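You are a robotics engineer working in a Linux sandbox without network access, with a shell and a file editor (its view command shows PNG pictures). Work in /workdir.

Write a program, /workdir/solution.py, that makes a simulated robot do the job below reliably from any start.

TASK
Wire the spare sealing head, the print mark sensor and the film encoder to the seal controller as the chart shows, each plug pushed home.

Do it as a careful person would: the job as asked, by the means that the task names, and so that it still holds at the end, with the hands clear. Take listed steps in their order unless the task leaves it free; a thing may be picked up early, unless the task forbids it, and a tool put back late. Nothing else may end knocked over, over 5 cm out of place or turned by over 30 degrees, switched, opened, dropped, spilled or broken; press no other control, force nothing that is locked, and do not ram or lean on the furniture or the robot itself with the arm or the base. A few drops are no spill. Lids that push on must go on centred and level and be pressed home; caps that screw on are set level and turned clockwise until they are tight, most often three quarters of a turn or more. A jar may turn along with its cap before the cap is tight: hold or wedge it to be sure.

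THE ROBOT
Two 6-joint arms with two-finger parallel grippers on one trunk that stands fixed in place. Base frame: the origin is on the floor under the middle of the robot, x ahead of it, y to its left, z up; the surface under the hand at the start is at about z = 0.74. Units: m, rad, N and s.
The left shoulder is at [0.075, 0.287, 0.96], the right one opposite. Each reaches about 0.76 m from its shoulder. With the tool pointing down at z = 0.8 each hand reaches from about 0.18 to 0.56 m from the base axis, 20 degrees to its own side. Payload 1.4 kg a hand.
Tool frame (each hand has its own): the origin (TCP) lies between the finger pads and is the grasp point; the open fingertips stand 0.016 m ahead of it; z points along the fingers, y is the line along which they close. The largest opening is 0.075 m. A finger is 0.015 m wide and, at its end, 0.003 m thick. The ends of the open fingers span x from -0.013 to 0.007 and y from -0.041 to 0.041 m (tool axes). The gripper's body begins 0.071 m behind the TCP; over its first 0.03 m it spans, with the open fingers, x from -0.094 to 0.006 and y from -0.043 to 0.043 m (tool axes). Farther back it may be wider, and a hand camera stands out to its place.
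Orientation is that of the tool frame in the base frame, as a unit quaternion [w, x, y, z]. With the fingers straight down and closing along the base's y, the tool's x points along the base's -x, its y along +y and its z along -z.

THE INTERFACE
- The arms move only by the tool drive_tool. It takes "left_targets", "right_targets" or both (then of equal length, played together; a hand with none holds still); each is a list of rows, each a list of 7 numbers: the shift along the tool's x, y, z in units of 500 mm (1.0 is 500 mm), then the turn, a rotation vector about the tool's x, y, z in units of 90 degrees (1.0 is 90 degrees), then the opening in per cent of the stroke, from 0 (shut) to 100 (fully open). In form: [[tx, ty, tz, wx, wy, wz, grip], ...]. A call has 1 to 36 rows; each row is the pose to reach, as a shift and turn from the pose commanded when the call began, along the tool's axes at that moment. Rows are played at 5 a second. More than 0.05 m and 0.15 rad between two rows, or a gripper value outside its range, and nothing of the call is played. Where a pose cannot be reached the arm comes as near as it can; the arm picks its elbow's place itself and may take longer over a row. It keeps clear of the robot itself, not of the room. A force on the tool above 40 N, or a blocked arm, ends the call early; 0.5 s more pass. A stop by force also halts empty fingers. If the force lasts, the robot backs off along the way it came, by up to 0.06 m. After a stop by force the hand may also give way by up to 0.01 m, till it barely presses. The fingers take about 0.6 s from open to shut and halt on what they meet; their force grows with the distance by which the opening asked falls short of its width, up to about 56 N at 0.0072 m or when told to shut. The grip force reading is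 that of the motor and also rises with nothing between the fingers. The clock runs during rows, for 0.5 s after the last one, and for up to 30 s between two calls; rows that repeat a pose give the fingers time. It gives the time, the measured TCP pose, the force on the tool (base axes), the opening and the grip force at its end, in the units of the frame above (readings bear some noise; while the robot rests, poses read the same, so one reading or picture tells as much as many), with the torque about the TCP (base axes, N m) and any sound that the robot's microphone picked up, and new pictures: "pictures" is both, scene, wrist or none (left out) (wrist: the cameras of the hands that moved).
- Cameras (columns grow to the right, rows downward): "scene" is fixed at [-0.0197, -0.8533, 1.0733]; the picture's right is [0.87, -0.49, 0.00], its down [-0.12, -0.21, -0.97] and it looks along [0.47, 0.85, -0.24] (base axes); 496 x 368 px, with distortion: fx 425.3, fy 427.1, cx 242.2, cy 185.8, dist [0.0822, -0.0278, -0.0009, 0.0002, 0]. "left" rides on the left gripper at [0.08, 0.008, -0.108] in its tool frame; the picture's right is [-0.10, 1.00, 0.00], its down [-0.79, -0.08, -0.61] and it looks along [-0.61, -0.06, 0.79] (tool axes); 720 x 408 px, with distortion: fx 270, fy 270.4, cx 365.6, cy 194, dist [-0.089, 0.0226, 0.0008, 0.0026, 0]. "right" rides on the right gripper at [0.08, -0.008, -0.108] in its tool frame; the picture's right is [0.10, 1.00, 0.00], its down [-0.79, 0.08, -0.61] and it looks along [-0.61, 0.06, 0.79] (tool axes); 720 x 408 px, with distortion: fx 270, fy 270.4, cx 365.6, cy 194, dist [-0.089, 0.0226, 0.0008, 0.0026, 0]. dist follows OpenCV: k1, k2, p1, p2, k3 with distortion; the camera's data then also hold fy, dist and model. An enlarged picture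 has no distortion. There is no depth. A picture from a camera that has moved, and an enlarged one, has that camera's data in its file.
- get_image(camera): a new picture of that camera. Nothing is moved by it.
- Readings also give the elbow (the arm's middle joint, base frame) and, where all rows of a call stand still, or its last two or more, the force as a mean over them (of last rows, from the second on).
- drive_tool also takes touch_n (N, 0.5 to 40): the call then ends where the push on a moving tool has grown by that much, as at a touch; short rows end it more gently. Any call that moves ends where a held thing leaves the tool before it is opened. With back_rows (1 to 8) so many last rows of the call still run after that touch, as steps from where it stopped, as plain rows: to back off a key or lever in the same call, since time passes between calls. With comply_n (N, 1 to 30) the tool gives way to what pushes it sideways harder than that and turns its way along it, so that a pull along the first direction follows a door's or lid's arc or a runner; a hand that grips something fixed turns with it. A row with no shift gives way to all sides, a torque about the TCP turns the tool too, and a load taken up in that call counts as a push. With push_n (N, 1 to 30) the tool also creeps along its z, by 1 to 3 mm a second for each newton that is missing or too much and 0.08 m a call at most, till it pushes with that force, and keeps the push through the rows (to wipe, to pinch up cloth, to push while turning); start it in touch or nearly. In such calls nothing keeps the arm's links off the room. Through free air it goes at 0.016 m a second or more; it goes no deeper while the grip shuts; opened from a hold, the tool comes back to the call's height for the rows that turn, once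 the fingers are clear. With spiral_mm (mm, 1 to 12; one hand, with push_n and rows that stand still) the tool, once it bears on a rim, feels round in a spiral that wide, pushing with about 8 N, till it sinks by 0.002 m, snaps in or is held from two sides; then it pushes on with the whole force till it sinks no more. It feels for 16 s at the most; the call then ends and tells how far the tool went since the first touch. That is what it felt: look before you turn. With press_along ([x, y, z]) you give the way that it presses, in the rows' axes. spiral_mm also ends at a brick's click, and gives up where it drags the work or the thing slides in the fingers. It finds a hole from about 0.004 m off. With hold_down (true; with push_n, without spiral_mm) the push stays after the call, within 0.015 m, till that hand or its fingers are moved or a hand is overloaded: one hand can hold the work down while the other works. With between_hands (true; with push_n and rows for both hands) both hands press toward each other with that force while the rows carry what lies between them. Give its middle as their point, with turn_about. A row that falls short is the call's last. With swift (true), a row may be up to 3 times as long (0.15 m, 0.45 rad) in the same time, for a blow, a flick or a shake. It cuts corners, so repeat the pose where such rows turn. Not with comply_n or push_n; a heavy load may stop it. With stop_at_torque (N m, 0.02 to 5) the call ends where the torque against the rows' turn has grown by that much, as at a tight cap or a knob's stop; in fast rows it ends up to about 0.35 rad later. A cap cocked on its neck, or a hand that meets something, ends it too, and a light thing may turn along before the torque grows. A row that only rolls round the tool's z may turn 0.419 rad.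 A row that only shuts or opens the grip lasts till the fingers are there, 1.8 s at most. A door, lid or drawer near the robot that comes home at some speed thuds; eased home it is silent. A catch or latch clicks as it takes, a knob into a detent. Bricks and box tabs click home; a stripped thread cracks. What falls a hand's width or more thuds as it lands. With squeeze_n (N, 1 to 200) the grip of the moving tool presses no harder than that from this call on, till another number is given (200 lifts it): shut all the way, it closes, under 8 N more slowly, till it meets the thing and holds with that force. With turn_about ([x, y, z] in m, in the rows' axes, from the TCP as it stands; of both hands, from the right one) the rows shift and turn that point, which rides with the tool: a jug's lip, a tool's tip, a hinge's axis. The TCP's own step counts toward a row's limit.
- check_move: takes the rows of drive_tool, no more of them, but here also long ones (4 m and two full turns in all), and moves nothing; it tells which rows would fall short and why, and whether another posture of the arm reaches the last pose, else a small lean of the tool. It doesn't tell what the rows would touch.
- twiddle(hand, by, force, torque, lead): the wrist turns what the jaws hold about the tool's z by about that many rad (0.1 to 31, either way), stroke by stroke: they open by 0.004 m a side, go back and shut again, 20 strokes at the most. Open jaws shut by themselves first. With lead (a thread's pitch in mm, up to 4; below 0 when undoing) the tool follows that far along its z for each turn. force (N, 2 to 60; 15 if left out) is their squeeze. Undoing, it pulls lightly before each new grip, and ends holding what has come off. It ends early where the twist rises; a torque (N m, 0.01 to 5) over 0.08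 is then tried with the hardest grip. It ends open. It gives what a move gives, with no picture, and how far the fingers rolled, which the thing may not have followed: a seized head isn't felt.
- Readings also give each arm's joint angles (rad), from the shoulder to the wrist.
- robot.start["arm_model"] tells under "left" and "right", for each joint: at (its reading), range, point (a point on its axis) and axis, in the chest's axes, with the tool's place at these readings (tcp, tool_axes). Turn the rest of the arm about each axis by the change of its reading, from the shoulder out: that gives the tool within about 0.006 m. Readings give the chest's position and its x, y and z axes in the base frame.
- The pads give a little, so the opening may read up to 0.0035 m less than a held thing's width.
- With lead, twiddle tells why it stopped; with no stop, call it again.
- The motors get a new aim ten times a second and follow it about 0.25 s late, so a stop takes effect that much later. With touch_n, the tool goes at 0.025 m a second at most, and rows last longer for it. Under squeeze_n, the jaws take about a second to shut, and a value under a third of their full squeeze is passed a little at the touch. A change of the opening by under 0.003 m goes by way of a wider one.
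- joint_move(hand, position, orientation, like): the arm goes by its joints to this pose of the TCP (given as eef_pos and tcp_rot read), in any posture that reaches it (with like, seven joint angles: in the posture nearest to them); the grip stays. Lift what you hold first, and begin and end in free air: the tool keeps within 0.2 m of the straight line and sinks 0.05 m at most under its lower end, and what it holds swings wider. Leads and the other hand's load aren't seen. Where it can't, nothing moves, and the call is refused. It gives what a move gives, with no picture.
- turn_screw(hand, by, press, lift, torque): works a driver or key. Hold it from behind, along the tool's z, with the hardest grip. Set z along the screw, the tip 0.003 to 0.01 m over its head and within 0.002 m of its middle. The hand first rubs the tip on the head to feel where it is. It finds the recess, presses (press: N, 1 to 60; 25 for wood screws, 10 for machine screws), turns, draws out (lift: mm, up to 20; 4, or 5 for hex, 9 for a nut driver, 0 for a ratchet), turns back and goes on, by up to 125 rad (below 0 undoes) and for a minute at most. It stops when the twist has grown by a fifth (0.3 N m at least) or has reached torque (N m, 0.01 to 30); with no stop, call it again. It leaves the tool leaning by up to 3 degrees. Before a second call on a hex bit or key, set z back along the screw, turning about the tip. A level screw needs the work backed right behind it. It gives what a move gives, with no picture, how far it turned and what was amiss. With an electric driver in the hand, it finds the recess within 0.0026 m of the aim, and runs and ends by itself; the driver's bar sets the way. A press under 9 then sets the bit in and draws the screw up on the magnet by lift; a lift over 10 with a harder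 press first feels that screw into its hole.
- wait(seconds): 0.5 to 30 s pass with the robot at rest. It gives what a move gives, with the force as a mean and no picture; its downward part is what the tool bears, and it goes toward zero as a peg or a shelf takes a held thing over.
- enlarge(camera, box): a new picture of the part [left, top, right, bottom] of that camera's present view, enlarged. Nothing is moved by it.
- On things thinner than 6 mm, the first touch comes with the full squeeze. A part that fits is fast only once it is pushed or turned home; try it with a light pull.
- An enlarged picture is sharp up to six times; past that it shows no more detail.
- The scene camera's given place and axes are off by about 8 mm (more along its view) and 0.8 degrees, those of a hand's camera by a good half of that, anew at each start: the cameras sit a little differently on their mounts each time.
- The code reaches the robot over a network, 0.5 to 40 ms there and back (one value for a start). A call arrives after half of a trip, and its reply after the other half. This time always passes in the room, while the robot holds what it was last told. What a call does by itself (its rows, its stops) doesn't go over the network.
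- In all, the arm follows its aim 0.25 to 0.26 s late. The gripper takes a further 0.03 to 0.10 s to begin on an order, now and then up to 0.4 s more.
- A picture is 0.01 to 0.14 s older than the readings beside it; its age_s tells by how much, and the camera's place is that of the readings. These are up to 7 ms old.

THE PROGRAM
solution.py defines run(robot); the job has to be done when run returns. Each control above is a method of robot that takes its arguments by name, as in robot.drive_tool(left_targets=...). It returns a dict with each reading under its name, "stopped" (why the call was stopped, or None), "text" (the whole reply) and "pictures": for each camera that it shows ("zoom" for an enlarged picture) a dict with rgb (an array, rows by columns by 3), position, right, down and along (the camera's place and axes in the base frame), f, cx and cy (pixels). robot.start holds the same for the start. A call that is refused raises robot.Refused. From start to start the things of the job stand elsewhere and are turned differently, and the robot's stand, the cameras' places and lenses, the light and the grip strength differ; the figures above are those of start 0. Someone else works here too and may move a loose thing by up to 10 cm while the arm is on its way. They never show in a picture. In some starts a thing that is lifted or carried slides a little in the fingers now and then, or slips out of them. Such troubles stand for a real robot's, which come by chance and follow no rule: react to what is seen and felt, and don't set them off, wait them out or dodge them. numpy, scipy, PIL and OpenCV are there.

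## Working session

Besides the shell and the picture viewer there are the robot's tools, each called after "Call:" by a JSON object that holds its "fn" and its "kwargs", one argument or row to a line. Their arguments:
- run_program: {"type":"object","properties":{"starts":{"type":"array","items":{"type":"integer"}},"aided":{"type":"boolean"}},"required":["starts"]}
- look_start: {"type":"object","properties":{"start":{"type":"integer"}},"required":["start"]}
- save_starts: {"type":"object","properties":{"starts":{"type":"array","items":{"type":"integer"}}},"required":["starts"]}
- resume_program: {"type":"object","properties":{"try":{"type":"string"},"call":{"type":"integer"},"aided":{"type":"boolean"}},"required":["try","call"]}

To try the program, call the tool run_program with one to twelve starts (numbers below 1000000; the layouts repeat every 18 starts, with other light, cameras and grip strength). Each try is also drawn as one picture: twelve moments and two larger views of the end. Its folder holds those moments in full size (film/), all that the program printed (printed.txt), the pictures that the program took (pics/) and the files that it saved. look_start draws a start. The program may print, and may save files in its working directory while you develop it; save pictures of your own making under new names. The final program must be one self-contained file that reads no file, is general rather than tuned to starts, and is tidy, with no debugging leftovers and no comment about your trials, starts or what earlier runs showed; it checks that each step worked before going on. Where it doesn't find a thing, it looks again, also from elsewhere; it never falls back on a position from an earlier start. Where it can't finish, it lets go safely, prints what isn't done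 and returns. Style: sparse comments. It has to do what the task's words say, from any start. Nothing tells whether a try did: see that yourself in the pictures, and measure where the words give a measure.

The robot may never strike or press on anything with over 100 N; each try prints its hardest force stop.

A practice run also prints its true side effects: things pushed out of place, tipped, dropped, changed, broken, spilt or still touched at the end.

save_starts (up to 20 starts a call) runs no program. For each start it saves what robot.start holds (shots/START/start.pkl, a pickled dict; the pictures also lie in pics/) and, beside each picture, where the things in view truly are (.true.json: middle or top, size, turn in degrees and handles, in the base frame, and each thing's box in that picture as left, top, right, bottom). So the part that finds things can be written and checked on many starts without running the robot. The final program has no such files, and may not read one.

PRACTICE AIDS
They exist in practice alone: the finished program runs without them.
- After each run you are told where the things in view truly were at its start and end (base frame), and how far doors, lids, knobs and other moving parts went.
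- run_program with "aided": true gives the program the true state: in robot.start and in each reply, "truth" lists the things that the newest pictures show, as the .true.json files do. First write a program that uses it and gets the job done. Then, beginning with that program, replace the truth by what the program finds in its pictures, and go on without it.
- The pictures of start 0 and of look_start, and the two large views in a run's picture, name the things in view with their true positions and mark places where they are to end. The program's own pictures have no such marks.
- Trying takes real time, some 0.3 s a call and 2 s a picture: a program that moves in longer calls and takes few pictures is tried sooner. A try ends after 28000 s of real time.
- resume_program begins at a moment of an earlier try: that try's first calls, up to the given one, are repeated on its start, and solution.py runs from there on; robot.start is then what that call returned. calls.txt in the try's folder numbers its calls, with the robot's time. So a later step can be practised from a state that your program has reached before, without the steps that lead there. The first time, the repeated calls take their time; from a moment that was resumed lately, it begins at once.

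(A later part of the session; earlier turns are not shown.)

```bash
cd /workdir/dev && cat s0_geom.py s1_shot.py s2_rig.py s3_kin.py s4_fingers.py s5_plug.py; cat tr.sh build.sh
```

```text
"""Wires the sealing head, the mark sensor and the encoder to the seal controller.

The arms' readings are degrees off, so every step is steered by the hand's camera:
edge models of the socket faces, the plugs and the fingertips are fitted to its pictures.
"""
from collections import Counter, namedtuple
from functools import lru_cache
from itertools import product

import cv2
import numpy as np
from scipy.spatial.transform import Rotation

TABLE = 0.74
MM = 0.001
DEG = np.pi / 180
HANDS = ("left", "right")
COLOURS = ("red", "green", "blue", "yellow")


# ---------------------------------------------------------------- poses

def rot(vector):
    return cv2.Rodrigues(np.array(vector, float))[0]


def rotvec(matrix):
    return Rotation.from_matrix(matrix).as_rotvec()


def pose(position=(0, 0, 0), turn=np.eye(3)):
    T = np.eye(4)
    T[:3, :3], T[:3, 3] = turn, position
    return T


def inv(T):
    return pose(-T[:3, :3].T @ T[:3, 3], T[:3, :3].T)


def twist(x):
    return pose(x[:3], rot(x[3:6]))


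def untwist(T):
    return np.r_[T[:3, 3], rotvec(T[:3, :3])]


def flat(x, y, z, yaw):
    return pose((x, y, z), rot((0, 0, yaw)))


def raised(T, height):
    return pose((0, 0, height)) @ T


def apply(T, points):
    return np.asarray(points, float) @ T[:3, :3].T + T[:3, 3]


def unit(v):
    return v / (np.linalg.norm(v, axis=-1, keepdims=True) + 1e-12)


def heading(T):
    return np.arctan2(T[1, 0], T[0, 0])


def wrap(angle):
    return (angle + np.pi) % (2 * np.pi) - np.pi


def leaning(tilt):
    """The tool's axes with the fingers pointing down and, by tilt, along +x."""
    return rot((0, -tilt, 0)) @ np.diag([-1.0, 1.0, -1.0])


def jacobian(function, x, step=1e-5):
    y = function(x)
    return y, np.stack([(function(x + step * e) - y) / step for e in np.eye(len(x))], -1)


# ---------------------------------------------------------------- pictures

class Shot:
    """A picture with its lens; points are given in the camera's axes."""

    def __init__(self, picture, gains=1.0):
        self.rgb = np.minimum(picture["rgb"] * np.float32(gains), 255).astype(np.float32)
        self.image = cv2.GaussianBlur(self.rgb, (0, 0), 0.7)
        self.light = cv2.GaussianBlur((self.rgb / 255) ** 2.2, (0, 0), 0.7)
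        self.size = np.array(self.rgb.shape[1::-1])
        self.f = np.array([picture["f"], picture.get("fy", picture["f"])])
        self.centre = np.array([picture["cx"], picture["cy"]])
        self.dist = np.array(picture.get("dist", np.zeros(5)), float)
        self.hidden = np.zeros(self.rgb.shape[:2], np.uint8)
        axes = np.stack([picture[k] for k in ("right", "down", "along")], 1)
        self.camera = self.read = pose(picture["position"], Rotation.from_matrix(axes).as_matrix())

    def pixels(self, points):
        depth = np.maximum(points[..., 2], 1e-3)
        x, y = np.clip(points[..., 0] / depth, -3, 3), np.clip(points[..., 1] / depth, -3, 3)
        k1, k2, p1, p2, k3 = self.dist
        r = x * x + y * y
        g = 1 + r * (k1 + r * (k2 + r * k3))
        u = x * g + 2 * p1 * x * y + p2 * (r + 2 * x * x)
        v = y * g + 2 * p2 * x * y + p1 * (r + 2 * y * y)
        return np.stack([u, v], -1) * self.f + self.centre

    def rays(self, pixels):
        K = np.array([[self.f[0], 0, self.centre[0]], [0, self.f[1], self.centre[1]], [0, 0, 1]])
        xy = cv2.undistortPoints(np.array(pixels, float).reshape(-1, 1, 2), K, self.dist)[:, 0]
        return np.c_[xy, np.ones(len(xy))]

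    def inside(self, pixels, margin=2):
        return np.all((pixels >= margin) & (pixels <= self.size - 1 - margin), -1)

    def open_at(self, pixels):
        return self.inside(pixels) & (self.sample(pixels, self.hidden) == 0)

    def sample(self, pixels, image=None):
        image = self.image if image is None else image
        count = pixels.size // 2
        grid = np.resize(pixels.astype(np.float32), (count // 1000 + 1, 1000, 2))
        out = cv2.remap(image, grid, None, cv2.INTER_LINEAR, borderMode=cv2.BORDER_REPLICATE)
        return out.reshape((-1,) + image.shape[2:])[:count].reshape(pixels.shape[:-1] + image.shape[2:])

    def profiles(self, points, ways, reach):
        """Light along lines across model points, whose ways are their outward and tangent directions."""
        at = self.pixels(points)
        along = unit(self.pixels(points + 1e-4 * ways[:, 1]) - at)
        across = along[:, ::-1] * [1, -1]
        across *= np.sign(np.sum(across * (self.pixels(points + 1e-4 * ways[:, 0]) - at), 1))[:, None]
        line = at[:, None] + np.arange(-reach, reach + 1)[:, None] * across[:, None]
        return at, across, sum(self.sample(line + k * along[:, None], self.light) for k in (-1, 0, 1)) / 3

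    def find_edges(self, points, ways, change, reach, least):
        """Seeks steps of the given colour from inside to outside: their pixels, directions and relative sizes."""
        at, across, profile = self.profiles(points, ways, reach + 2)
        step = np.einsum("nkc,nc->nk", profile[:, 2:] - profile[:, :-2], change)
        shift, size = best_peaks(step, 0.5 * step[:, 1:-1] / (profile[:, 2:-2].mean(2) + 0.01))
        return at + shift[:, None] * across, across, size * (size > least) * self.open_at(at)


def best_peaks(step, worth):
    """In each row the offset from the middle of the best peak, near ones preferred, and its worth."""
    reach = worth.shape[1] // 2
    worth = worth * (step[:, 1:-1] >= step[:, :-2]) * (step[:, 1:-1] > step[:, 2:])
    best = np.argmax(worth * np.exp(-0.5 * (np.arange(-reach, reach + 1) / (reach + 0.5)) ** 2), 1)
    rows = np.arange(len(step))
    a, b, c = (step[rows, best + k] for k in range(3))
    return best - reach + np.clip(0.5 * (a - c) / np.minimum(a - 2 * b + c, -1e-9), -0.5, 0.5), worth[rows, best]


def fit_edges(measure, prior, reaches, start=None):
    """Robust least squares of unknowns with zero mean and the given covariance.

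    measure(x, reach) gives a function of x for the pixel residuals, and their weights.
    """
    information = np.linalg.inv(prior)
    x = np.zeros(len(prior)) if start is None else start.copy()
    for reach in reaches:
        residuals, weights = measure(x, reach)
        for scale in (0.6, 0.35, 0.25):
            r, J = jacobian(residuals, x)
            w = weights / (1 + (r / max(0.6, scale * reach)) ** 2) ** 2
            H = J.T @ (J * w[:, None]) + information
            x = x - np.linalg.solve(H, J.T @ (w * r) + information @ x)
    return x, np.linalg.inv(H), np.where(weights > 0, residuals(x), np.inf)


# ---------------------------------------------------------------- the devices

# The rig's frame lies on the controller's face at socket height: x into it, y to the left, z up. Sizes in mm.
SOCKET_Z = 37.5
PAINT = {"red": (160, 35, 35), "green": (40, 105, 55), "blue": (40, 75, 150), "yellow": (185, 140, 30),
         "white": (165, 163, 158), "plate": (140, 140, 140), "grey": (95, 97, 100), "black": (35, 35, 35)}
DEVICES = {
    "head": dict(paint="red", y=260, half=74, top=60, sockets={"red": 295, "green": 225}),
    "controller": dict(paint="white", y=0, half=146, top=40,
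                       sockets={"green": 105, "red": 35, "blue": -35, "yellow": -105}),
    "sensor": dict(paint="black", y=-212, half=34, top=60, sockets={"yellow": -212}),
    "encoder": dict(paint="grey", y=-314.7, half=38, top=65, sockets={"blue": -314.7}),
}
HOLES = {"red": ((-9.5, 9.5), 3.1), "green": ((0,), 2.4), "yellow": ((0,), 3.45)}
SLOT = (6.8, 4.85)


def face_edges():
    """Edge points of the faces: places, outward and tangent directions, colour steps, least sizes."""
    rows = []

    def add(y, z, ny, nz, inner, outer):
        change = np.square(PAINT[outer]) - np.square(PAINT[inner])
        size = np.linalg.norm(change)
        if size > 1000:
            rows.append((0, y * MM, z * MM, 0, ny, nz, 0, -nz, ny, *(change / size), min(0.08, size / 400000)))

    def oblong(y, half, low, high, inner, below, beside, above, inset=0.0):
        for t in np.linspace(inset + 1 - half, half - inset - 1, int(half * 0.6) + 1):
            if below:
                add(y + t, low, 0, -1, inner, below)
            if above:
                add(y + t, high, 0, 1, inner, above)
        for t in np.linspace(low + inset + 1, high - inset - 1, int((high - low) * 0.4) + 1):
            for side in (-1, 1):
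                add(y + side * half, t, side, 0, inner, beside)

    for device in DEVICES.values():
        body = device["paint"]
        for colour, y in device["sockets"].items():
            oblong(y, 24, -15.8, 16.1, "plate", body, body, None, 2.5)
            oblong(y, 28, 18.2, 21.2, colour, body, body, "white")
            oblong(y, 28, 21.2, 33.85, "white", None, body, body)
            if colour == "blue":
                oblong(y, SLOT[0], -SLOT[1], SLOT[1], "black", "plate", "plate", "plate")
                continue
            centres, radius = HOLES[colour]
            for centre in centres:
                for a in np.arange(12) * 30 * DEG:
                    add(y + centre + radius * np.cos(a), radius * np.sin(a), np.cos(a), np.sin(a), "black", "plate")
    rows = np.array(rows)
    return rows[:, :3], rows[:, 3:9].reshape(-1, 2, 3), rows[:, 9:12], rows[:, 12]


def relief(image, valid):
    """Local contrast of a face drawn at 2 mm a pixel, with the colours stressed."""
    image, valid = np.log(image + 12), valid.astype(np.float32)
    image = (image + 2 * (image - image.mean(2, keepdims=True))) * valid[..., None]
    fine, coarse = (cv2.GaussianBlur(image, (0, 0), s) / (cv2.GaussianBlur(valid, (0, 0), s)[..., None] + 1e-4)
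                    for s in (1, 5))
    return (fine - coarse) * valid[..., None]


def face_drawing(device):
    y, z = np.meshgrid(np.arange(device["half"], -device["half"], -0.5) - 0.25, np.arange(36, -36, -0.5) - 0.25)
    image = np.zeros(y.shape + (3,), np.float32) + np.float32(PAINT[device["paint"]])
    for colour, middle in device["sockets"].items():
        d = np.abs(y + device["y"] - middle)
        image[(d < 24) & (np.abs(z) < 16)] = PAINT["plate"]
        image[(d < 28) & (z > 18) & (z < 34)] = PAINT["white"]
        image[(d < 28) & (z > 18) & (z < 21)] = PAINT[colour]
        image[(d < (13 if colour == "yellow" else 23)) & (z > 23) & (z < 31)] = PAINT["grey"]
        if colour == "blue":
            image[(d < SLOT[0]) & (np.abs(z) < SLOT[1])] = PAINT["black"]
        else:
            image[np.hypot(d - HOLES[colour][0][-1], z) < HOLES[colour][1]] = PAINT["black"]
    image = cv2.resize(image, None, fx=0.25, fy=0.25, interpolation=cv2.INTER_AREA)
    return relief(image, np.ones(image.shape[:2]))


FACE_POINTS, FACE_WAYS, FACE_STEPS, FACE_LEAST = face_edges()
DRAWINGS = {name: face_drawing(device) for name, device in DEVICES.items()}


def match_face(shot, name, guess, wide, high):
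    """Slides a device's face within its plane; gives the best likeness and the rig's pose in the camera."""
    drawing = DRAWINGS[name]
    rows, columns = drawing.shape[0] + 2 * high, drawing.shape[1] + 2 * wide
    y, z = np.meshgrid(DEVICES[name]["y"] + columns - 1 - 2 * np.arange(columns), rows - 1 - 2 * np.arange(rows))
    at = shot.pixels(apply(guess, np.stack([0 * y, y, z], -1) * MM))
    view = relief(shot.sample(at), shot.open_at(at))
    view += np.random.default_rng(0).normal(0, 0.02, view.shape).astype(np.float32)
    _, likeness, _, (i, j) = cv2.minMaxLoc(cv2.matchTemplate(view, drawing, cv2.TM_CCOEFF_NORMED))
    return likeness, guess @ pose((0, 2 * (wide - i) * MM, 2 * (high - j) * MM))


# ---------------------------------------------------------------- arm kinematics

JOINTS = [0, 1, 3, 4, 5, 6]


class Chain:
    def __init__(self, model, chest):
        self.at = np.array(model["at"])[JOINTS]
        self.limits = np.array(model["range"])[JOINTS]
        self.points = apply(chest, np.array(model["point"])[JOINTS])
        self.axes = unit(np.array(model["axis"])[JOINTS] @ chest[:3, :3].T)
        self.tool = chest @ pose(model["tcp"], Rotation.from_matrix(np.array(model["tool_axes"]).T).as_matrix())

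    def forward(self, q):
        """The tool's pose, and each joint's point and axis."""
        T, points, axes = np.eye(4), np.zeros((6, 3)), np.zeros((6, 3))
        for i in range(6):
            points[i], axes[i] = apply(T, self.points[i]), T[:3, :3] @ self.axes[i]
            R = rot(self.axes[i] * (q[i] - self.at[i]))
            T = T @ pose(self.points[i] - R @ self.points[i], R)
        return T @ self.tool, points, axes

    def solve(self, target, q):
        """Joint angles for a tool pose and their least distance from a limit (below 0: out of reach)."""
        q = np.array(q, float)
        for _ in range(40):
            T, points, axes = self.forward(q)
            miss = np.r_[target[:3, 3] - T[:3, 3], 0.3 * rotvec(target[:3, :3] @ T[:3, :3].T)]
            if np.linalg.norm(miss) < 2e-4:
                room = np.minimum(q - self.limits[:, 0], self.limits[:, 1] - q)
                return q, min(room.min(), (2.95 - q[2]) / 2)
            J = np.r_[np.cross(axes, T[:3, 3] - points).T, 0.3 * axes.T]
            step = np.linalg.solve(J.T @ J + 1e-5 * np.eye(6), J.T @ miss)
            q += step * min(1, 0.4 / np.abs(step).max())
            q[2], q[5] = np.clip(q[2], 0.1, 3.05), wrap(q[5])
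        return q, -1 - np.linalg.norm(miss)

    def loads(self, q):
        """Rough torques of the arm's weight about its joints (N m)."""
        T, points, axes = self.forward(q)
        masses = ((1, 1.2, (points[1] + points[2]) / 2), (2, 1.0, (points[2] + points[3]) / 2),
                  (3, 0.4, points[4]), (5, 0.9, apply(T, (-0.04, 0, -0.12))))
        return np.array([sum(axes[i] @ np.cross(centre - points[i], (0, 0, -9.8 * mass))
                             for link, mass, centre in masses if link >= i) for i in range(6)])


# ---------------------------------------------------------------- the fingers in the picture

def on_finger(points, side, width):
    """Tool coordinates of (x, thickness, height over the tip) in mm."""
    x, thickness, height = np.array(points, float).T
    return np.stack([x * MM, side * (width / 2 + thickness * MM), (16 - height) * MM], -1)


def finger_edges(width):
    lines = (((6, 3.1, 1.5), (6, 7.3, 25), 10, (0, 1, 0)), ((6, 7.9, 28), (6, 13.8, 42), 6, (0, 1, 0)),
             ((6, 1.4, 0), (6, 2.5, 0), 4, (0, 0, 1)), ((3, 0, 0.2), (-3, 0, 0.2), 5, (0, 0, 1)),
             ((-7, 0, 2), (-29, 0.7, 25), 12, (-1, 0, 0.7)))
    points, ways = [], []
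    for side in (-1, 1):
        for a, b, count, outward in lines:
            line = on_finger(np.linspace(a, b, count), side, width)
            points.append(line)
            ways += [[unit(np.multiply(outward, (1.0, side, 1))), unit(line[1] - line[0])]] * count
    return np.vstack(points), np.array(ways)


FINGER = ((0, -6, 3.1), (26, -30, 7.5), (44, -46, 14), (76, -82, 28))


def gripper_parts(width):
    """Convex pieces of the gripper in the tool's frame."""
    parts = [np.array([(x, y, z) for x in (-0.094, 0.008) for y in (-0.045, 0.045) for z in (-0.068, -0.1)])]
    for side in (-1, 1):
        for pair in zip(FINGER, FINGER[1:]):
            corners = [(x, t, h) for h, front, thick in pair for x, t in ((6, 0), (6, thick), (front, 0), (front, 3))]
            parts.append(on_finger(corners, side, width))
    return parts


def cover(shot, parts, grow):
    """A mask of convex parts given in the camera's axes."""
    mask = np.zeros(shot.rgb.shape[:2], np.uint8)
    for corners in parts:
        dense = (corners[:, None] + corners[None]).reshape(-1, 3) / 2
        dense = dense[dense[:, 2] > 0.02]
        if len(dense) > 2:
            cv2.fillConvexPoly(mask, cv2.convexHull(np.clip(shot.pixels(dense), -9e3, 9e3).astype(np.int32)), 1)
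    return cv2.dilate(mask, np.ones((2 * grow + 1,) * 2, np.uint8))


def find_mount(wide, close, given, width):
    """The camera's true pose on the tool, from the fingers' outline; None if that is not seen."""
    points, ways = finger_edges(width)
    tool = inv(given)
    seen, turned = apply(tool, points), ways @ tool[:3, :3].T
    brighter = np.full((len(points), 3), 3 ** -0.5)
    normal = wide.find_edges(seen, turned, brighter, 1, 0)[1]
    steps = np.arange(-18, 19) * MM
    shifts = np.stack(np.meshgrid(steps[3:-3], steps[3:-3], steps[::2]), -1).reshape(-1, 3)
    at, grey = wide.pixels(seen + shifts[:, None]), np.log(wide.image.mean(2) + 20)
    contrast = np.minimum(wide.sample(at + 1.5 * normal, grey) - wide.sample(at - 1.5 * normal, grey), 0.6)
    start = np.r_[shifts[contrast.mean(1).argmax()] @ tool[:3, :3], 0, 0, 0]

    def measure(x, reach):
        T = tool @ twist(x)
        found, across, size = close.find_edges(apply(T, points), ways @ T[:3, :3].T, brighter, reach, 0.1)
        return (lambda x: np.sum((close.pixels(apply(tool @ twist(x), points)) - found) * across, 1),
                np.minimum(size / 0.25, 1))

    x, _, misses = fit_edges(measure, np.diag([0.006 ** 2] * 3 + [0.006 ** 2] * 3), (6, 4, 3, 2), start)
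    if min(np.mean(np.abs(half) < 0.7) for half in np.split(misses, 2)) < 0.3:
        return None
    return inv(tool @ twist(x))


# ---------------------------------------------------------------- the plugs

# A plug's frame lies on the front of its body: x along the pins, z up. Length, width, height and pins in mm.
PLUGS = {"red": (32, 34, 16, 19), "green": (32, 16, 14, 14), "blue": (32, 16, 15, 13), "yellow": (32, 15, 15, 10)}
ROUNDING = 3 * MM
SLEEVE = (12.0, 4.9, 3.2)


def tint(image, colour):
    """How strongly the pixels have a lead's colour: about 0.5 on it, below 0.1 elsewhere."""
    r, g, b = np.moveaxis(image, -1, 0)
    if colour == "red":
        excess = r - np.maximum(1.6 * g, b + 0.5 * g)
    elif colour == "green":
        excess = 1.5 * (g - np.maximum(r, b))
    elif colour == "blue":
        excess = b - np.maximum(1.3 * r, g)
    else:
        excess = np.minimum(1.5 * np.minimum(g - b - 0.15 * r, 1.6 * (g - 0.45 * r)), 3 * (r - g) + 0.3 * r)
    return excess / (image.max(-1) + 15)


def box_corners(low, high):
    return np.array([(x, y, z) for x in (low[0], high[0]) for y in (low[1], high[1]) for z in (low[2], high[2])])


def plug_box(colour):
    length, width, height, _ = np.array(PLUGS[colour]) * MM
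    return np.array([-length, -width / 2, -height / 2]), np.array([0, width / 2, height / 2])


def sleeve_points(colour):
    a = np.arange(12) * 30 * DEG
    rings = [(PLUGS[colour][0], SLEEVE[1]), (PLUGS[colour][0] + SLEEVE[0], SLEEVE[2])]
    return np.vstack([np.c_[0 * a - back, radius * np.cos(a), radius * np.sin(a)] for back, radius in rings]) * MM


def outline(corners, radius, eye):
    """Outline points of a rounded convex body as seen from the eye, with their outward directions."""
    view = unit(corners.mean(0) - eye)
    across = unit(np.cross(view, (0.3, 0.5, 0.8)))
    plane = (corners - eye) @ np.c_[across, np.cross(view, across)] / ((corners - eye) @ view)[:, None]
    hull = corners[cv2.convexHull(np.float32(1000 * plane), returnPoints=False)[:, 0]]
    ends = np.roll(hull, -1, 0)
    spans = np.cross(ends - hull, unit(hull - eye))
    normals = unit(spans) * np.sign(np.sum(spans * (hull - corners.mean(0))))
    points, outward = [], []
    for start, end, span, normal, following in zip(hull, ends, spans, normals, np.roll(normals, -1, 0)):
        count = int(np.linalg.norm(span) / MM + 0.5)
        points += [start + (end - start) * (k + 0.5) / count for k in range(count)]
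        outward += [normal] * count
        count = int(np.linalg.norm(following - normal) * radius / MM + 0.5)
        points += [end] * count
        outward += [unit(normal + (following - normal) * (k + 0.5) / count) for k in range(count)]
    return np.array(points) + radius * np.array(outward), np.array(outward)


def within(points, edge, outward):
    """Which points appear inside an outline."""
    return np.all(points @ outward.T < np.sum(edge * outward, 1) + 0.3 * MM, 1)


def plug_outline(colour, eye):
    """The visible outline of body and sleeve: points, outward directions, and which are the sleeve's."""
    low, high = plug_box(colour)
    body = outline(box_corners(low + ROUNDING, high - ROUNDING), ROUNDING, eye)
    sleeve = outline(sleeve_points(colour), 0, eye)
    behind = eye[0] < low[0]
    shown = np.r_[~(within(body[0], *sleeve) & behind), ~within(sleeve[0], *body) | behind]
    dark = np.arange(len(shown)) >= len(body[0])
    return np.r_[body[0], sleeve[0]][shown], np.r_[body[1], sleeve[1]][shown], dark[shown]


def edge_likeness(inner, outer, colour, dark):
    """How much the colours on either side look like the edge of a plug's body, or of its sleeve."""
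    own, other = (np.clip(tint(side, colour) / 0.3, 0, 1) for side in (inner, outer))
    rise = np.log((outer.max(-1) + 12) / (inner.max(-1) + 12))
    body = np.maximum(own - other, 0.8 * np.minimum(np.abs(rise), 0.6) * np.clip(own + 0.5 - 1.5 * other, 0, 1))
    return np.clip(np.where(dark, np.minimum(1.5 * rise, 1) * (1 - own), body), 0, 1)


def plug_edges(shot, colour, seen, reach):
    """The model's outline points with the pixels found for them, the directions across and the weights."""
    points, outward, dark = plug_outline(colour, inv(seen)[:3, 3])
    tangent = np.cross(outward, unit(points - inv(seen)[:3, 3]))
    at, across, profile = shot.profiles(apply(seen, points), np.stack([outward, tangent], 1) @ seen[:3, :3].T, reach + 3)
    shown = 255 * profile ** (1 / 2.2)
    likeness = edge_likeness(shown[:, :-6], shown[:, 6:], colour, dark[:, None])
    step = np.linalg.norm(profile[:, 2:] - profile[:, :-2], axis=2)[:, 1:-1]
    shift, weights = best_peaks(step, likeness * step[:, 1:-1] / (step.max(1, keepdims=True) + 1e-9))
    weights *= (weights > 0.15) * shot.inside(at)
    return points, at + shift[:, None] * across, across, weights


def search_plug(shot, colour, guess, prior):
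    """The likeliest of many poses drawn round a guess, as a twist from it."""
    points, outward, dark = plug_outline(colour, inv(guess)[:3, 3])
    random, middle, spread = np.random.default_rng(0), np.zeros(6), prior
    for margin in (1.6 * MM, 1.0 * MM, 0.6 * MM, 0.4 * MM):
        x = random.multivariate_normal(middle, spread, 500)
        inner, outer = (shot.sample(shot.pixels(apply(guess, p + np.cross(x[:, None, 3:], p) + x[:, None, :3])))
                        for p in (points - margin * outward, points + margin * outward))
        score = edge_likeness(inner, outer, colour, dark).mean(1) - 0.002 * np.sum(x @ np.linalg.inv(prior) * x, 1)
        best = x[np.argsort(-score)[:25]]
        middle, spread = best.mean(0), 1.5 * np.cov(best.T) + 0.002 * prior
    return middle


def fit_plug(shot, colour, guess, spread):
    """The plug's pose in the camera, and the share of its outline that agrees; spread in mm and degrees."""
    def measure(x, reach):
        points, found, across, weights = plug_edges(shot, colour, guess @ twist(x), reach)
        return lambda x: np.sum((shot.pixels(apply(guess @ twist(x), points)) - found) * across, 1), weights

    prior = np.diag(np.multiply(spread, [MM] * 3 + [DEG] * 3) ** 2)
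    x, _, misses = fit_edges(measure, prior, (5, 3, 2, 2), search_plug(shot, colour, guess, prior))
    return guess @ twist(x), np.mean(np.abs(misses) < 1)


def plug_likeness(shot, colour, poses):
    """For poses in the camera: coloured body, plain surroundings, dark sleeve and the cable behind it."""
    length, width, height, _ = PLUGS[colour]
    grid = np.array([(x, y, z) for x in np.linspace(2 - length, -2, 5) for y in (2 - width / 2, 0, width / 2 - 2)
                     for z in (2 - height / 2, height / 2 - 1)])
    ring = np.array([(4, y, 0) for y in np.linspace(-0.4, 0.4, 5) * width] + [(-length - 6, -9, 0), (-length - 6, 9, 0)] +
                    [(x, s * (width / 2 + 6), 0) for x in np.linspace(-length, 0, 5) for s in (-1, 1)])
    sleeve = np.array([(-length - back, 0, 0.5) for back in (6, 8, 10)])
    cable = np.array([(-length - back, 0, 0) for back in (15, 18, 21)])
    shade = np.clip(tint(shot.image, colour) / 0.3, 0, 1)

    def read(points, image):
        at = shot.pixels(np.einsum("nij,kj->nki", poses[:, :3, :3], points * MM) + poses[:, None, :3, 3])
        return shot.sample(at, image) * shot.inside(at, 0)

    level = np.median(read(ring, shot.image.max(2)), 1, keepdims=True) + 1
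    dark = np.clip(2 - 2.8 * read(sleeve, shot.image.max(2)) / level, 0, 1) * (1 - read(sleeve, shade))
    return 0.6 * (read(grid, shade).mean(1) - read(ring, shade).mean(1)) + 0.25 * dark.mean(1) + 0.15 * read(cable, shade).mean(1)


def lying_plugs(shot, colour, rig):
    """Plugs of a colour on the table before the devices, as (likeness, pose), the best first."""
    z = TABLE + PLUGS[colour][2] / 2 * MM
    x, y = np.meshgrid(rig[0, 3] + np.arange(-0.3, 0.05, MM), rig[1, 3] + np.arange(-0.65, 0.65, MM), indexing="ij")
    floor = np.stack([x, y, z + 0 * x], -1)
    seen = apply(inv(shot.camera), floor)
    at = shot.pixels(seen)
    usable = shot.open_at(at) & (seen[..., 2] > 0.5 * np.abs(seen[..., :2]).max(-1)) & (apply(inv(rig), floor)[..., 0] < 0)
    mask = (usable & (shot.sample(at, tint(shot.image, colour)) > 0.2)).astype(np.uint8)
    thickness = cv2.distanceTransform(cv2.morphologyEx(mask, cv2.MORPH_CLOSE, np.ones((3, 3))), cv2.DIST_L2, 5)
    count, labels = cv2.connectedComponents((thickness > 0.38 * min(PLUGS[colour][:2])).astype(np.uint8))
    plugs = []
    for label in range(1, count):
        middle = np.average(floor[labels == label], 0, thickness[labels == label] ** 4)
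        poses = np.array([flat(*middle, yaw) @ pose((PLUGS[colour][0] / 2 * MM + dx, dy, 0))
                          for yaw in np.arange(0, 360, 6) * DEG
                          for dx in np.arange(-6, 7, 2) * MM for dy in np.arange(-4, 5, 2) * MM])
        likeness = plug_likeness(shot, colour, inv(shot.camera) @ poses)
        if likeness.max() > 0.5:
            plugs.append((likeness.max(), poses[likeness.argmax()]))
    return sorted(plugs, key=lambda plug: -plug[0])
#!/bin/bash
sed 's/  */ /g; s/ mm / /g; s/ deg#[0-9]*//; s/ deg//; s/\[ /[/g; s/ \]/]/g; s/held \([0-9.]*\) \[[^]]*\] \[[^]]*\] rig/h\1 rig/' | cut -c1-130
#!/bin/bash
cd /workdir/dev; cat s[0-9]_*.py "$@" > ../solution.py; python -m py_compile ../solution.py && wc -l ../solution.py
```

Call:
{"fn": "run_program", "kwargs": {
  "starts": [0,2,4,7,9,12]
}}

```text
start 0: the program ran to its end; ended at 455 s after 286 calls; force stops 0; side effects: probe lead b is still touched; picture: runs/016_start0/film.png
truly, at the start (base frame, m): green probe lead middle [0.413, 0.049, 0.743]; green plug middle [0.4, 0.276, 0.747], turned 4.0 degrees; green plug middle [0.421, -0.178, 0.747], turned -179.0 degrees; red heater lead middle [0.322, 0.066, 0.744]; red plug middle [0.302, 0.294, 0.748], turned 4.0 degrees; red plug middle [0.376, -0.156, 0.748], turned -157.0 degrees; blue encoder lead middle [0.334, -0.174, 0.743]; blue plug middle [0.352, 0.052, 0.747], turned -9.0 degrees; blue plug middle [0.327, -0.401, 0.747], turned 178.0 degrees; yellow eye lead middle [0.434, -0.159, 0.743]; yellow plug middle [0.442, 0.065, 0.747], turned -2.0 degrees; yellow plug middle [0.424, -0.383, 0.747], turned 176.0 degrees
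truly, at the end (base frame, m): green probe lead middle [0.372, -0.003, 0.755]; green plug middle [0.46, 0.164, 0.778], turned -89.0 degrees; green plug middle [0.372, -0.226, 0.772], turned -178.0 degrees; red heater lead middle [0.357, 0.104, 0.758]; red plug middle [0.463, 0.235, 0.778], turned -90.0 degrees; blue encoder lead middle [0.359, -0.234, 0.763]; blue plug middle [0.459, -0.375, 0.777], turned -91.0 degrees; yellow eye lead middle [0.34, -0.215, 0.758]; yellow plug middle [0.457, -0.165, 0.779], turned -90.0 degrees; yellow plug middle [0.458, -0.272, 0.778], turned -90.0 degrees; wiring chart middle [0.745, -0.175, 0.873], turned -78.0 degrees
The green lead: the place is out of reach.
The green lead: the place is out of reach.
The green lead: the place is out of reach.
The green lead: the place is out of reach.
seated 7 steps 14 t 455 real 978

start 2: the program ran to its end; ended at 471 s after 336 calls; force stops 0; side effects: none; picture: runs/016_start2/film.png
truly, at the start (base frame, m): green probe lead middle [0.428, 0.039, 0.743]; green plug middle [0.44, 0.265, 0.747], turned -3.0 degrees; green plug middle [0.417, -0.188, 0.747], turned 177.0 degrees; red heater lead middle [0.376, 0.174, 0.743]; red plug middle [0.413, 0.401, 0.748], turned -9.0 degrees; red plug middle [0.34, -0.053, 0.748], turned 171.0 degrees; blue encoder lead middle [0.295, 0.076, 0.743]; blue plug middle [0.288, 0.302, 0.747], turned 2.0 degrees; blue plug middle [0.303, -0.151, 0.747], turned -178.0 degrees; yellow eye lead middle [0.39, -0.084, 0.743]; yellow plug middle [0.361, 0.139, 0.748], turned 7.0 degrees; yellow plug middle [0.418, -0.307, 0.747], turned -173.0 degrees
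truly, at the end (base frame, m): green probe lead middle [0.343, 0.217, 0.759]; green plug middle [0.46, 0.265, 0.778], turned -90.0 degrees; green plug middle [0.46, 0.145, 0.778], turned -90.0 degrees; red heater lead middle [0.359, 0.2, 0.757]; red plug middle [0.463, 0.335, 0.778], turned -90.0 degrees; red plug middle [0.462, 0.075, 0.778], turned -90.0 degrees; blue encoder lead middle [0.359, -0.135, 0.762]; blue plug middle [0.459, 0.005, 0.778], turned -90.0 degrees; blue plug middle [0.459, -0.275, 0.778], turned -91.0 degrees; yellow eye lead middle [0.34, -0.117, 0.756]; yellow plug middle [0.458, -0.065, 0.778], turned -90.0 degrees; yellow plug middle [0.458, -0.172, 0.778], turned -90.0 degrees
seated 8 steps 10 t 471 real 1052

start 4: the program ran to its end; ended at 735 s after 486 calls; force stops 4, the hardest at 46 N; side effects: eye lead a is still touched; heater lead is still touched; picture: runs/016_start4/film.png
truly, at the start (base frame, m): green probe lead middle [0.431, 0.082, 0.743]; green plug middle [0.417, 0.309, 0.747], turned 3.0 degrees; green plug middle [0.431, -0.145, 0.747], turned 171.0 degrees; red heater lead middle [0.312, 0.099, 0.743]; red plug middle [0.287, 0.327, 0.748], turned 6.0 degrees; red plug middle [0.337, -0.13, 0.748], turned -174.0 degrees; blue encoder lead middle [0.278, 0.017, 0.743]; blue plug middle [0.26, 0.243, 0.747], turned 5.0 degrees; blue plug middle [0.295, -0.209, 0.747], turned -175.0 degrees; yellow eye lead middle [0.441, -0.1, 0.744]; yellow plug middle [0.445, 0.124, 0.747], turned 1.0 degrees; yellow plug middle [0.44, -0.325, 0.747], turned 179.0 degrees; wiring chart middle [0.717, -0.021, 0.873], turned -94.0 degrees
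truly, at the end (base frame, m): green probe lead middle [0.419, 0.125, 0.778]; green plug middle [0.46, 0.264, 0.778], turned -89.0 degrees; green plug middle [0.417, 0.165, 0.75], turned -17.0 degrees; red heater lead middle [0.423, 0.157, 0.8]; red plug middle [0.462, 0.334, 0.778], turned -87.0 degrees; red plug middle [0.462, 0.075, 0.778], turned -91.0 degrees; blue encoder lead middle [0.361, -0.133, 0.761]; blue plug middle [0.459, 0.005, 0.778], turned -90.0 degrees; blue plug middle [0.459, -0.275, 0.778], turned -90.0 degrees; yellow eye lead middle [0.339, -0.064, 0.769]; yellow plug middle [0.434, 0.047, 0.815], turned -75.0 degrees; yellow plug middle [0.457, -0.171, 0.778], turned 48.0 degrees; wiring chart middle [0.717, -0.021, 0.873], turned -94.0 degrees
The blue lead: the fingers did not close on the plug alone.
The green lead: stopped in row 3 (left hand): the force on the tool passed its limit at 46 N (the readings are from after the stop); the commanded pose is now the measured one.
The green lead: stopped in row 18 (left hand): the force on the tool passed its limit at 40 N (the readings are from after the stop); the commanded pose is now the measured one.
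The yellow lead: stopped in row 17 (right hand): the arm was blocked; the commanded pose is now the measured one.
seated 6 steps 16 t 734 real 1813

start 7: the program ran to its end; ended at 502 s after 364 calls; force stops 0; side effects: none; picture: runs/016_start7/film.png
truly, at the start (base frame, m): green probe lead middle [0.475, -0.065, 0.744]; green plug middle [0.478, 0.16, 0.747], turned 1.0 degrees; green plug middle [0.479, -0.29, 0.747], turned 180.0 degrees; red heater lead middle [0.387, 0.097, 0.743]; red plug middle [0.408, 0.325, 0.748], turned -15.0 degrees; red plug middle [0.378, -0.132, 0.748], turned 176.0 degrees; blue encoder lead middle [0.449, 0.025, 0.743]; blue plug middle [0.417, 0.249, 0.747], turned 3.0 degrees; blue plug middle [0.488, -0.197, 0.748], turned -168.0 degrees; yellow eye lead middle [0.407, -0.079, 0.743]; yellow plug middle [0.398, 0.146, 0.747], turned 2.0 degrees; yellow plug middle [0.416, -0.303, 0.747], turned -178.0 degrees
truly, at the end (base frame, m): green probe lead middle [0.461, 0.102, 0.758]; green plug middle [0.509, 0.215, 0.778], turned -49.0 degrees; green plug middle [0.51, 0.094, 0.778], turned -89.0 degrees; red heater lead middle [0.407, 0.154, 0.758]; red plug middle [0.512, 0.285, 0.778], turned -90.0 degrees; red plug middle [0.512, 0.025, 0.778], turned -90.0 degrees; blue encoder lead middle [0.411, -0.186, 0.757]; blue plug middle [0.509, -0.045, 0.778], turned -90.0 degrees; blue plug middle [0.509, -0.325, 0.778], turned -90.0 degrees; yellow eye lead middle [0.39, -0.159, 0.757]; yellow plug middle [0.508, -0.115, 0.778], turned -90.0 degrees; yellow plug middle [0.508, -0.222, 0.778], turned -90.0 degrees
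seated 8 steps 11 t 501 real 1142

start 9: the program ran to its end; ended at 497 s after 412 calls; force stops 0; side effects: none; picture: runs/016_start9/film.png
truly, at the start (base frame, m): green probe lead middle [0.416, 0.059, 0.744]; green plug middle [0.414, 0.284, 0.747], turned 1.0 degrees; green plug middle [0.41, -0.165, 0.747], turned 179.0 degrees; red heater lead middle [0.346, 0.098, 0.743]; red plug middle [0.35, 0.328, 0.748], turned -1.0 degrees; red plug middle [0.341, -0.131, 0.748], turned 179.0 degrees; blue encoder lead middle [0.306, -0.214, 0.743]; blue plug middle [0.268, 0.009, 0.747], turned 10.0 degrees; blue plug middle [0.344, -0.438, 0.747], turned -170.0 degrees; yellow eye lead middle [0.424, -0.05, 0.744]; yellow plug middle [0.399, 0.17, 0.748], turned 12.0 degrees; yellow plug middle [0.445, -0.273, 0.747], turned -177.0 degrees
truly, at the end (base frame, m): green probe lead middle [0.418, 0.061, 0.756]; green plug middle [0.46, 0.164, 0.778], turned -89.0 degrees; green plug middle [0.46, 0.045, 0.778], turned -89.0 degrees; red heater lead middle [0.356, 0.104, 0.758]; red plug middle [0.462, 0.235, 0.778], turned -90.0 degrees; red plug middle [0.462, -0.025, 0.778], turned -90.0 degrees; blue encoder lead middle [0.36, -0.236, 0.762]; blue plug middle [0.459, -0.095, 0.778], turned -90.0 degrees; blue plug middle [0.459, -0.375, 0.778], turned -90.0 degrees; yellow eye lead middle [0.34, -0.216, 0.756]; yellow plug middle [0.458, -0.165, 0.778], turned -90.0 degrees; yellow plug middle [0.457, -0.272, 0.778], turned -90.0 degrees
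seated 8 steps 10 t 497 real 1159

start 12: the program ran to its end; ended at 521 s after 452 calls; force stops 0; side effects: none; picture: runs/016_start12/film.png
truly, at the start (base frame, m): green probe lead middle [0.477, -0.014, 0.743]; green plug middle [0.476, 0.211, 0.747], turned 0.0 degrees; green plug middle [0.471, -0.238, 0.747], turned 176.0 degrees; red heater lead middle [0.405, 0.041, 0.743]; red plug middle [0.415, 0.27, 0.748], turned -3.0 degrees; red plug middle [0.395, -0.188, 0.748], turned 177.0 degrees; blue encoder lead middle [0.34, -0.116, 0.743]; blue plug middle [0.311, 0.109, 0.747], turned 7.0 degrees; blue plug middle [0.37, -0.34, 0.747], turned -173.0 degrees; yellow eye lead middle [0.486, -0.152, 0.743]; yellow plug middle [0.496, 0.071, 0.747], turned -3.0 degrees; yellow plug middle [0.481, -0.375, 0.747], turned 177.0 degrees
truly, at the end (base frame, m): green probe lead middle [0.457, 0.044, 0.757]; green plug middle [0.51, 0.165, 0.778], turned -90.0 degrees; green plug middle [0.51, 0.044, 0.778], turned -89.0 degrees; red heater lead middle [0.407, 0.105, 0.758]; red plug middle [0.512, 0.235, 0.778], turned -90.0 degrees; red plug middle [0.512, -0.025, 0.778], turned -90.0 degrees; blue encoder lead middle [0.409, -0.235, 0.763]; blue plug middle [0.509, -0.095, 0.778], turned -90.0 degrees; blue plug middle [0.509, -0.375, 0.778], turned -91.0 degrees; yellow eye lead middle [0.39, -0.215, 0.756]; yellow plug middle [0.508, -0.165, 0.778], turned -90.0 degrees; yellow plug middle [0.508, -0.272, 0.778], turned -90.0 degrees
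seated 8 steps 10 t 520 real 1244
```

```bash
cd /workdir && grep -E "STEP|survey|grip|!!|trouble|width" runs/016_start0/trace.txt | dev/tr.sh; echo; grep -E "STEP|survey|grip|!!|trouble|width" runs/016_start4/trace.txt | dev/tr.sh
```

```text
#18 survey b(147,-340,-90) g(75,340,90) b(123,115,78) r(174,353,96) y(50,-325,-90) g(53,-116,-84) y(32,130,84) r(97,-92,-66) 
#18 STEP connect green (105,) t=39
#20 trouble ["left hand out of reach, approached as far as the arm can: row 13 (row 13: the arm can't take that pose from this pos
!! The green lead: the place is out of reach.
#24 survey b(147,-340,-90) g(74,337,90) b(123,112,78) y(50,-326,-90) r(171,351,90) g(53,-116,-84) y(32,126,84) r(100,-93,-66) 
#24 STEP connect green (105,) t=61
#26 trouble ["left hand out of reach, approached as far as the arm can: row 13 (row 13: the arm can't take that pose from this pos
!! The green lead: the place is out of reach.
#30 survey b(147,-340,-90) g(74,337,90) y(50,-325,-90) b(122,112,78) r(174,352,96) g(53,-116,-84) r(100,-93,-66) y(31,126,84) 
#30 STEP connect green (105,) t=80
#32 trouble ["left hand out of reach, approached as far as the arm can: row 13 (row 13: the arm can't take that pose from this pos
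!! The green lead: the place is out of reach.
#36 survey b(147,-340,-90) g(74,337,90) b(122,112,78) y(50,-325,-90) r(174,351,96) g(54,-117,-84) y(31,126,84) r(97,-91,-59) 
#36 STEP connect red (35,) t=97
#40 grip 0.0 left y0 l0 t30 50
#43 width -0.8
#68 survey b(147,-340,-90) g(74,337,90) b(122,112,78) y(50,-325,-90) r(171,354,72) g(53,-116,-84) y(31,126,84) 
#68 STEP connect green (225,) t=139
#71 grip 0.0 left y0 l0 t30 32
#74 width -0.9
#96 survey b(147,-340,-90) b(122,112,78) y(50,-325,-90) g(51,-133,-90) r(169,353,72) y(31,126,84) 
#96 STEP connect red (295,) t=173
#99 grip 0.0 left y0 l0 t30 50
#102 width -0.8
#124 survey b(147,-340,-90) y(50,-325,-90) g(51,-133,-90) y(32,127,84) b(122,113,84) 
#124 STEP draw_out blue () t=207
#127 grip 0.0 right y0 l0 t30 32
#129 width -0.9
#136 survey b(161,-535,-72) b(142,-83,78) y(50,-325,-90) g(50,-133,-84) y(32,125,84) 
#136 STEP draw_out yellow () t=231
#139 grip 0.3 right y0 l9 t30 31
#142 width -1.0
#149 survey b(142,-83,78) b(161,-535,-72) y(85,-533,-72) g(51,-134,-90) y(29,-87,78) 
#149 STEP connect yellow (-105,) t=254
#152 grip 0.6 right y0 l-9 t30 25
#155 width -1.0
#178 survey b(161,-535,-72) y(95,-485,-72) b(142,-83,78) g(54,-134,-90) 
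#178 STEP connect blue (-35,) t=291
#181 grip 0.0 right y0 l0 t30 32
#184 width -0.9
#205 survey y(95,-485,-72) b(175,-405,-84) g(54,-134,-90) 
#205 STEP connect yellow (-212,) t=327
#208 grip 0.0 right y0 l0 t30 31
#211 width -1.0
#233 survey b(194,-335,-72) g(54,-134,-84) 
#233 STEP connect blue (-314.7,) t=363
#236 grip 0.3 right y0 l-9 t30 32
#239 width -0.9
#263 survey g(54,-134,-84) 
#263 STEP connect green (105,) t=399
#267 grip 2.2 right y168 l0 t30 35
#270 width -0.9
#278 survey g(106,-163,-90) 
#278 STEP connect green (105,) t=438
#282 grip 0.0 left y0 l0 t30 32
#285 width -0.9
#286 trouble ['left hand out of reach, approached as far as the arm can: row 2 (row 2: the arm is stretched; short by 0.019 m and 
!! The green lead: the place is out of reach.

#18 survey b(213,204,96) b(178,-249,-84) r(185,286,96) g(55,270,90) y(33,-367,-84) r(139,-167,-84) g(42,-185,-96) y(29,88,90) 
#18 STEP connect green (105,) t=43
#22 grip 1.6 left y12 l9 t30 H35
#25 width -0.9
#47 survey b(214,202,96) r(187,283,96) b(178,-249,-84) g(57,295,102) y(33,-367,-84) r(139,-167,-84) y(23,89,72) 
#47 STEP connect red (35,) t=87
#51 grip 0.0 left y0 l0 t30 50
#54 width -1.0
#76 survey b(235,202,96) b(178,-249,-84) r(185,360,78) g(57,295,102) y(33,-367,-84) y(22,92,59) doubt
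#82 survey g(57,296,102) b(234,203,96) y(33,-368,-84) b(176,-248,-84) y(24,87,66) r(184,361,78) 
#82 STEP connect green (225,) t=144
#85 grip 0.4 left y-12 l0 t30 35
#88 width -1.0
#109 survey b(235,202,96) b(178,-249,-84) r(190,359,84) y(34,-350,-84) y(13,104,90) doubt
#115 survey y(34,-352,-84) b(235,202,96) b(178,-249,-84) r(190,359,84) y(12,100,72) doubt
#121 survey y(34,-349,-84) b(178,-248,-84) b(235,202,96) r(189,359,84) y(13,100,78) doubt
#121 STEP connect red (295,) t=202
#124 grip 0.4 left y12 l0 t30 53
#126 width -0.9
#153 survey b(235,202,96) b(178,-250,-84) y(35,-350,-84) y(18,102,90) doubt
#159 survey y(34,-352,-84) b(235,202,96) b(178,-249,-84) y(12,100,72) doubt
#165 survey y(34,-349,-84) b(178,-248,-84) b(235,202,96) y(11,99,78) doubt
#165 STEP draw_out yellow () t=259
#168 grip 0.6 right y12 l9 t30 34
#171 width -0.7
#174 trouble ['stopped in row 1 (right hand): the force on the tool passed its limit at 40 N (the readings are from after the stop
#178 survey b(235,202,96) y(99,-435,-72) b(176,-249,-78) y(71,15,90) 
#178 STEP draw_out blue () t=278
#181 grip 0.4 right y12 l0 t30 35
#184 width -0.9
#191 survey y(99,-435,-72) b(218,-82,90) b(158,-534,-66) y(71,15,90) 
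#191 STEP connect yellow (-105,) t=305
#195 grip 4.2 right y-24 l18 t30 38
#198 width -1.1
#205 trouble ['stopped in row 3 (right hand): the arm was blocked; the commanded pose is now the measured one']
#207 trouble ['stopped in row 2 (right hand): the arm was blocked; the commanded pose is now the measured one']
#209 trouble ['stopped in row 2 (right hand): the arm was blocked; the commanded pose is now the measured one']
#214 trouble ['stopped in row 2 (right hand): the arm was blocked; the commanded pose is now the measured one']
#216 trouble ['stopped in row 2 (right hand): the arm was blocked; the commanded pose is now the measured one']
#220 trouble ['stopped in row 2 (right hand): the arm was blocked; the commanded pose is now the measured one']
#222 trouble ['stopped in row 3 (right hand): the arm was blocked; the commanded pose is now the measured one']
#226 trouble ['stopped in row 3 (right hand): the arm was blocked; the commanded pose is now the measured one']
#228 trouble ['stopped in row 3 (right hand): the arm was blocked; the commanded pose is now the measured one']
#230 trouble ['stopped in row 2 (right hand): the arm was blocked; the commanded pose is now the measured one']
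#234 trouble ['stopped in row 2 (right hand): the arm was blocked; the commanded pose is now the measured one']
#236 trouble ['stopped in row 2 (right hand): the arm was blocked; the commanded pose is now the measured one']
#251 trouble ['stopped in row 2 (right hand): the arm was blocked; the commanded pose is now the measured one']
#285 survey b(219,-84,84) y(118,-390,-59) b(158,-532,-66) 
#285 STEP connect blue (-35,) t=423
#288 grip 0.0 right y0 l0 t30 32
#291 trouble ['stopped in row 1 (right hand): the force on the tool passed its limit at 40 N (the readings are from after the stop
#291 width -9.0
!! The blue lead: the fingers did not close on the plug alone.
#296 survey y(118,-390,-59) b(161,-524,-72) b(218,-77,90) 
#296 STEP connect blue (-35,) t=442
#299 grip 0.0 right y0 l0 t30 32
#301 width -0.9
#322 survey b(186,-394,-84) y(117,-390,-54) 
#322 STEP connect yellow (-212,) t=477
#325 grip 0.0 right y0 l0 t30 31
#328 width -1.1
#349 survey b(187,-385,-84) 
#349 STEP connect blue (-314.7,) t=509
#352 grip 0.0 right y0 l0 t30 32
#355 width -0.9
#398 survey g(29,90,12) y(10,-141,96) g(71,-5,66) doubt
#404 survey g(31,90,18) y(7,-143,-41) g(74,-7,66) 
#404 STEP draw_out green () t=586
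#407 grip 0.3 left y0 l-9 t30 32
#410 width -1.0
#417 survey y(138,186,84) g(154,534,72) g(15,216,-78) 
#417 STEP connect green (105,) t=608
#420 grip 8.7 left y0 l18 t30 26
#421 trouble ['stopped in row 3 (left hand): the force on the tool passed its limit at 46 N (the readings are from after the stop)
!! The green lead: stopped in row 3 (left hand): the force on the tool passed its limit at 46 N (the readings are from after the s
#425 survey y(138,185,84) g(152,534,72) g(14,217,-72) 
#425 STEP connect green (105,) t=634
#426 trouble ['stopped in row 18 (left hand): the force on the tool passed its limit at 40 N (the readings are from after the stop
!! The green lead: stopped in row 18 (left hand): the force on the tool passed its limit at 40 N (the readings are from after the 
#430 survey y(138,186,84) g(152,534,72) g(16,216,-78) 
#430 STEP connect green (225,) t=657
#433 grip 0.0 left y0 l0 t30 32
#436 width -1.1
#475 survey g(83,185,24) y(139,189,84) 
#475 STEP connect yellow (-105,) t=706
#479 grip 0.9 right y0 l0 t30 H31
#482 width -1.3
#486 trouble ['stopped in row 17 (right hand): the arm was blocked; the commanded pose is now the measured one']
!! The yellow lead: stopped in row 17 (right hand): the arm was blocked; the commanded pose is now the measured one.
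```

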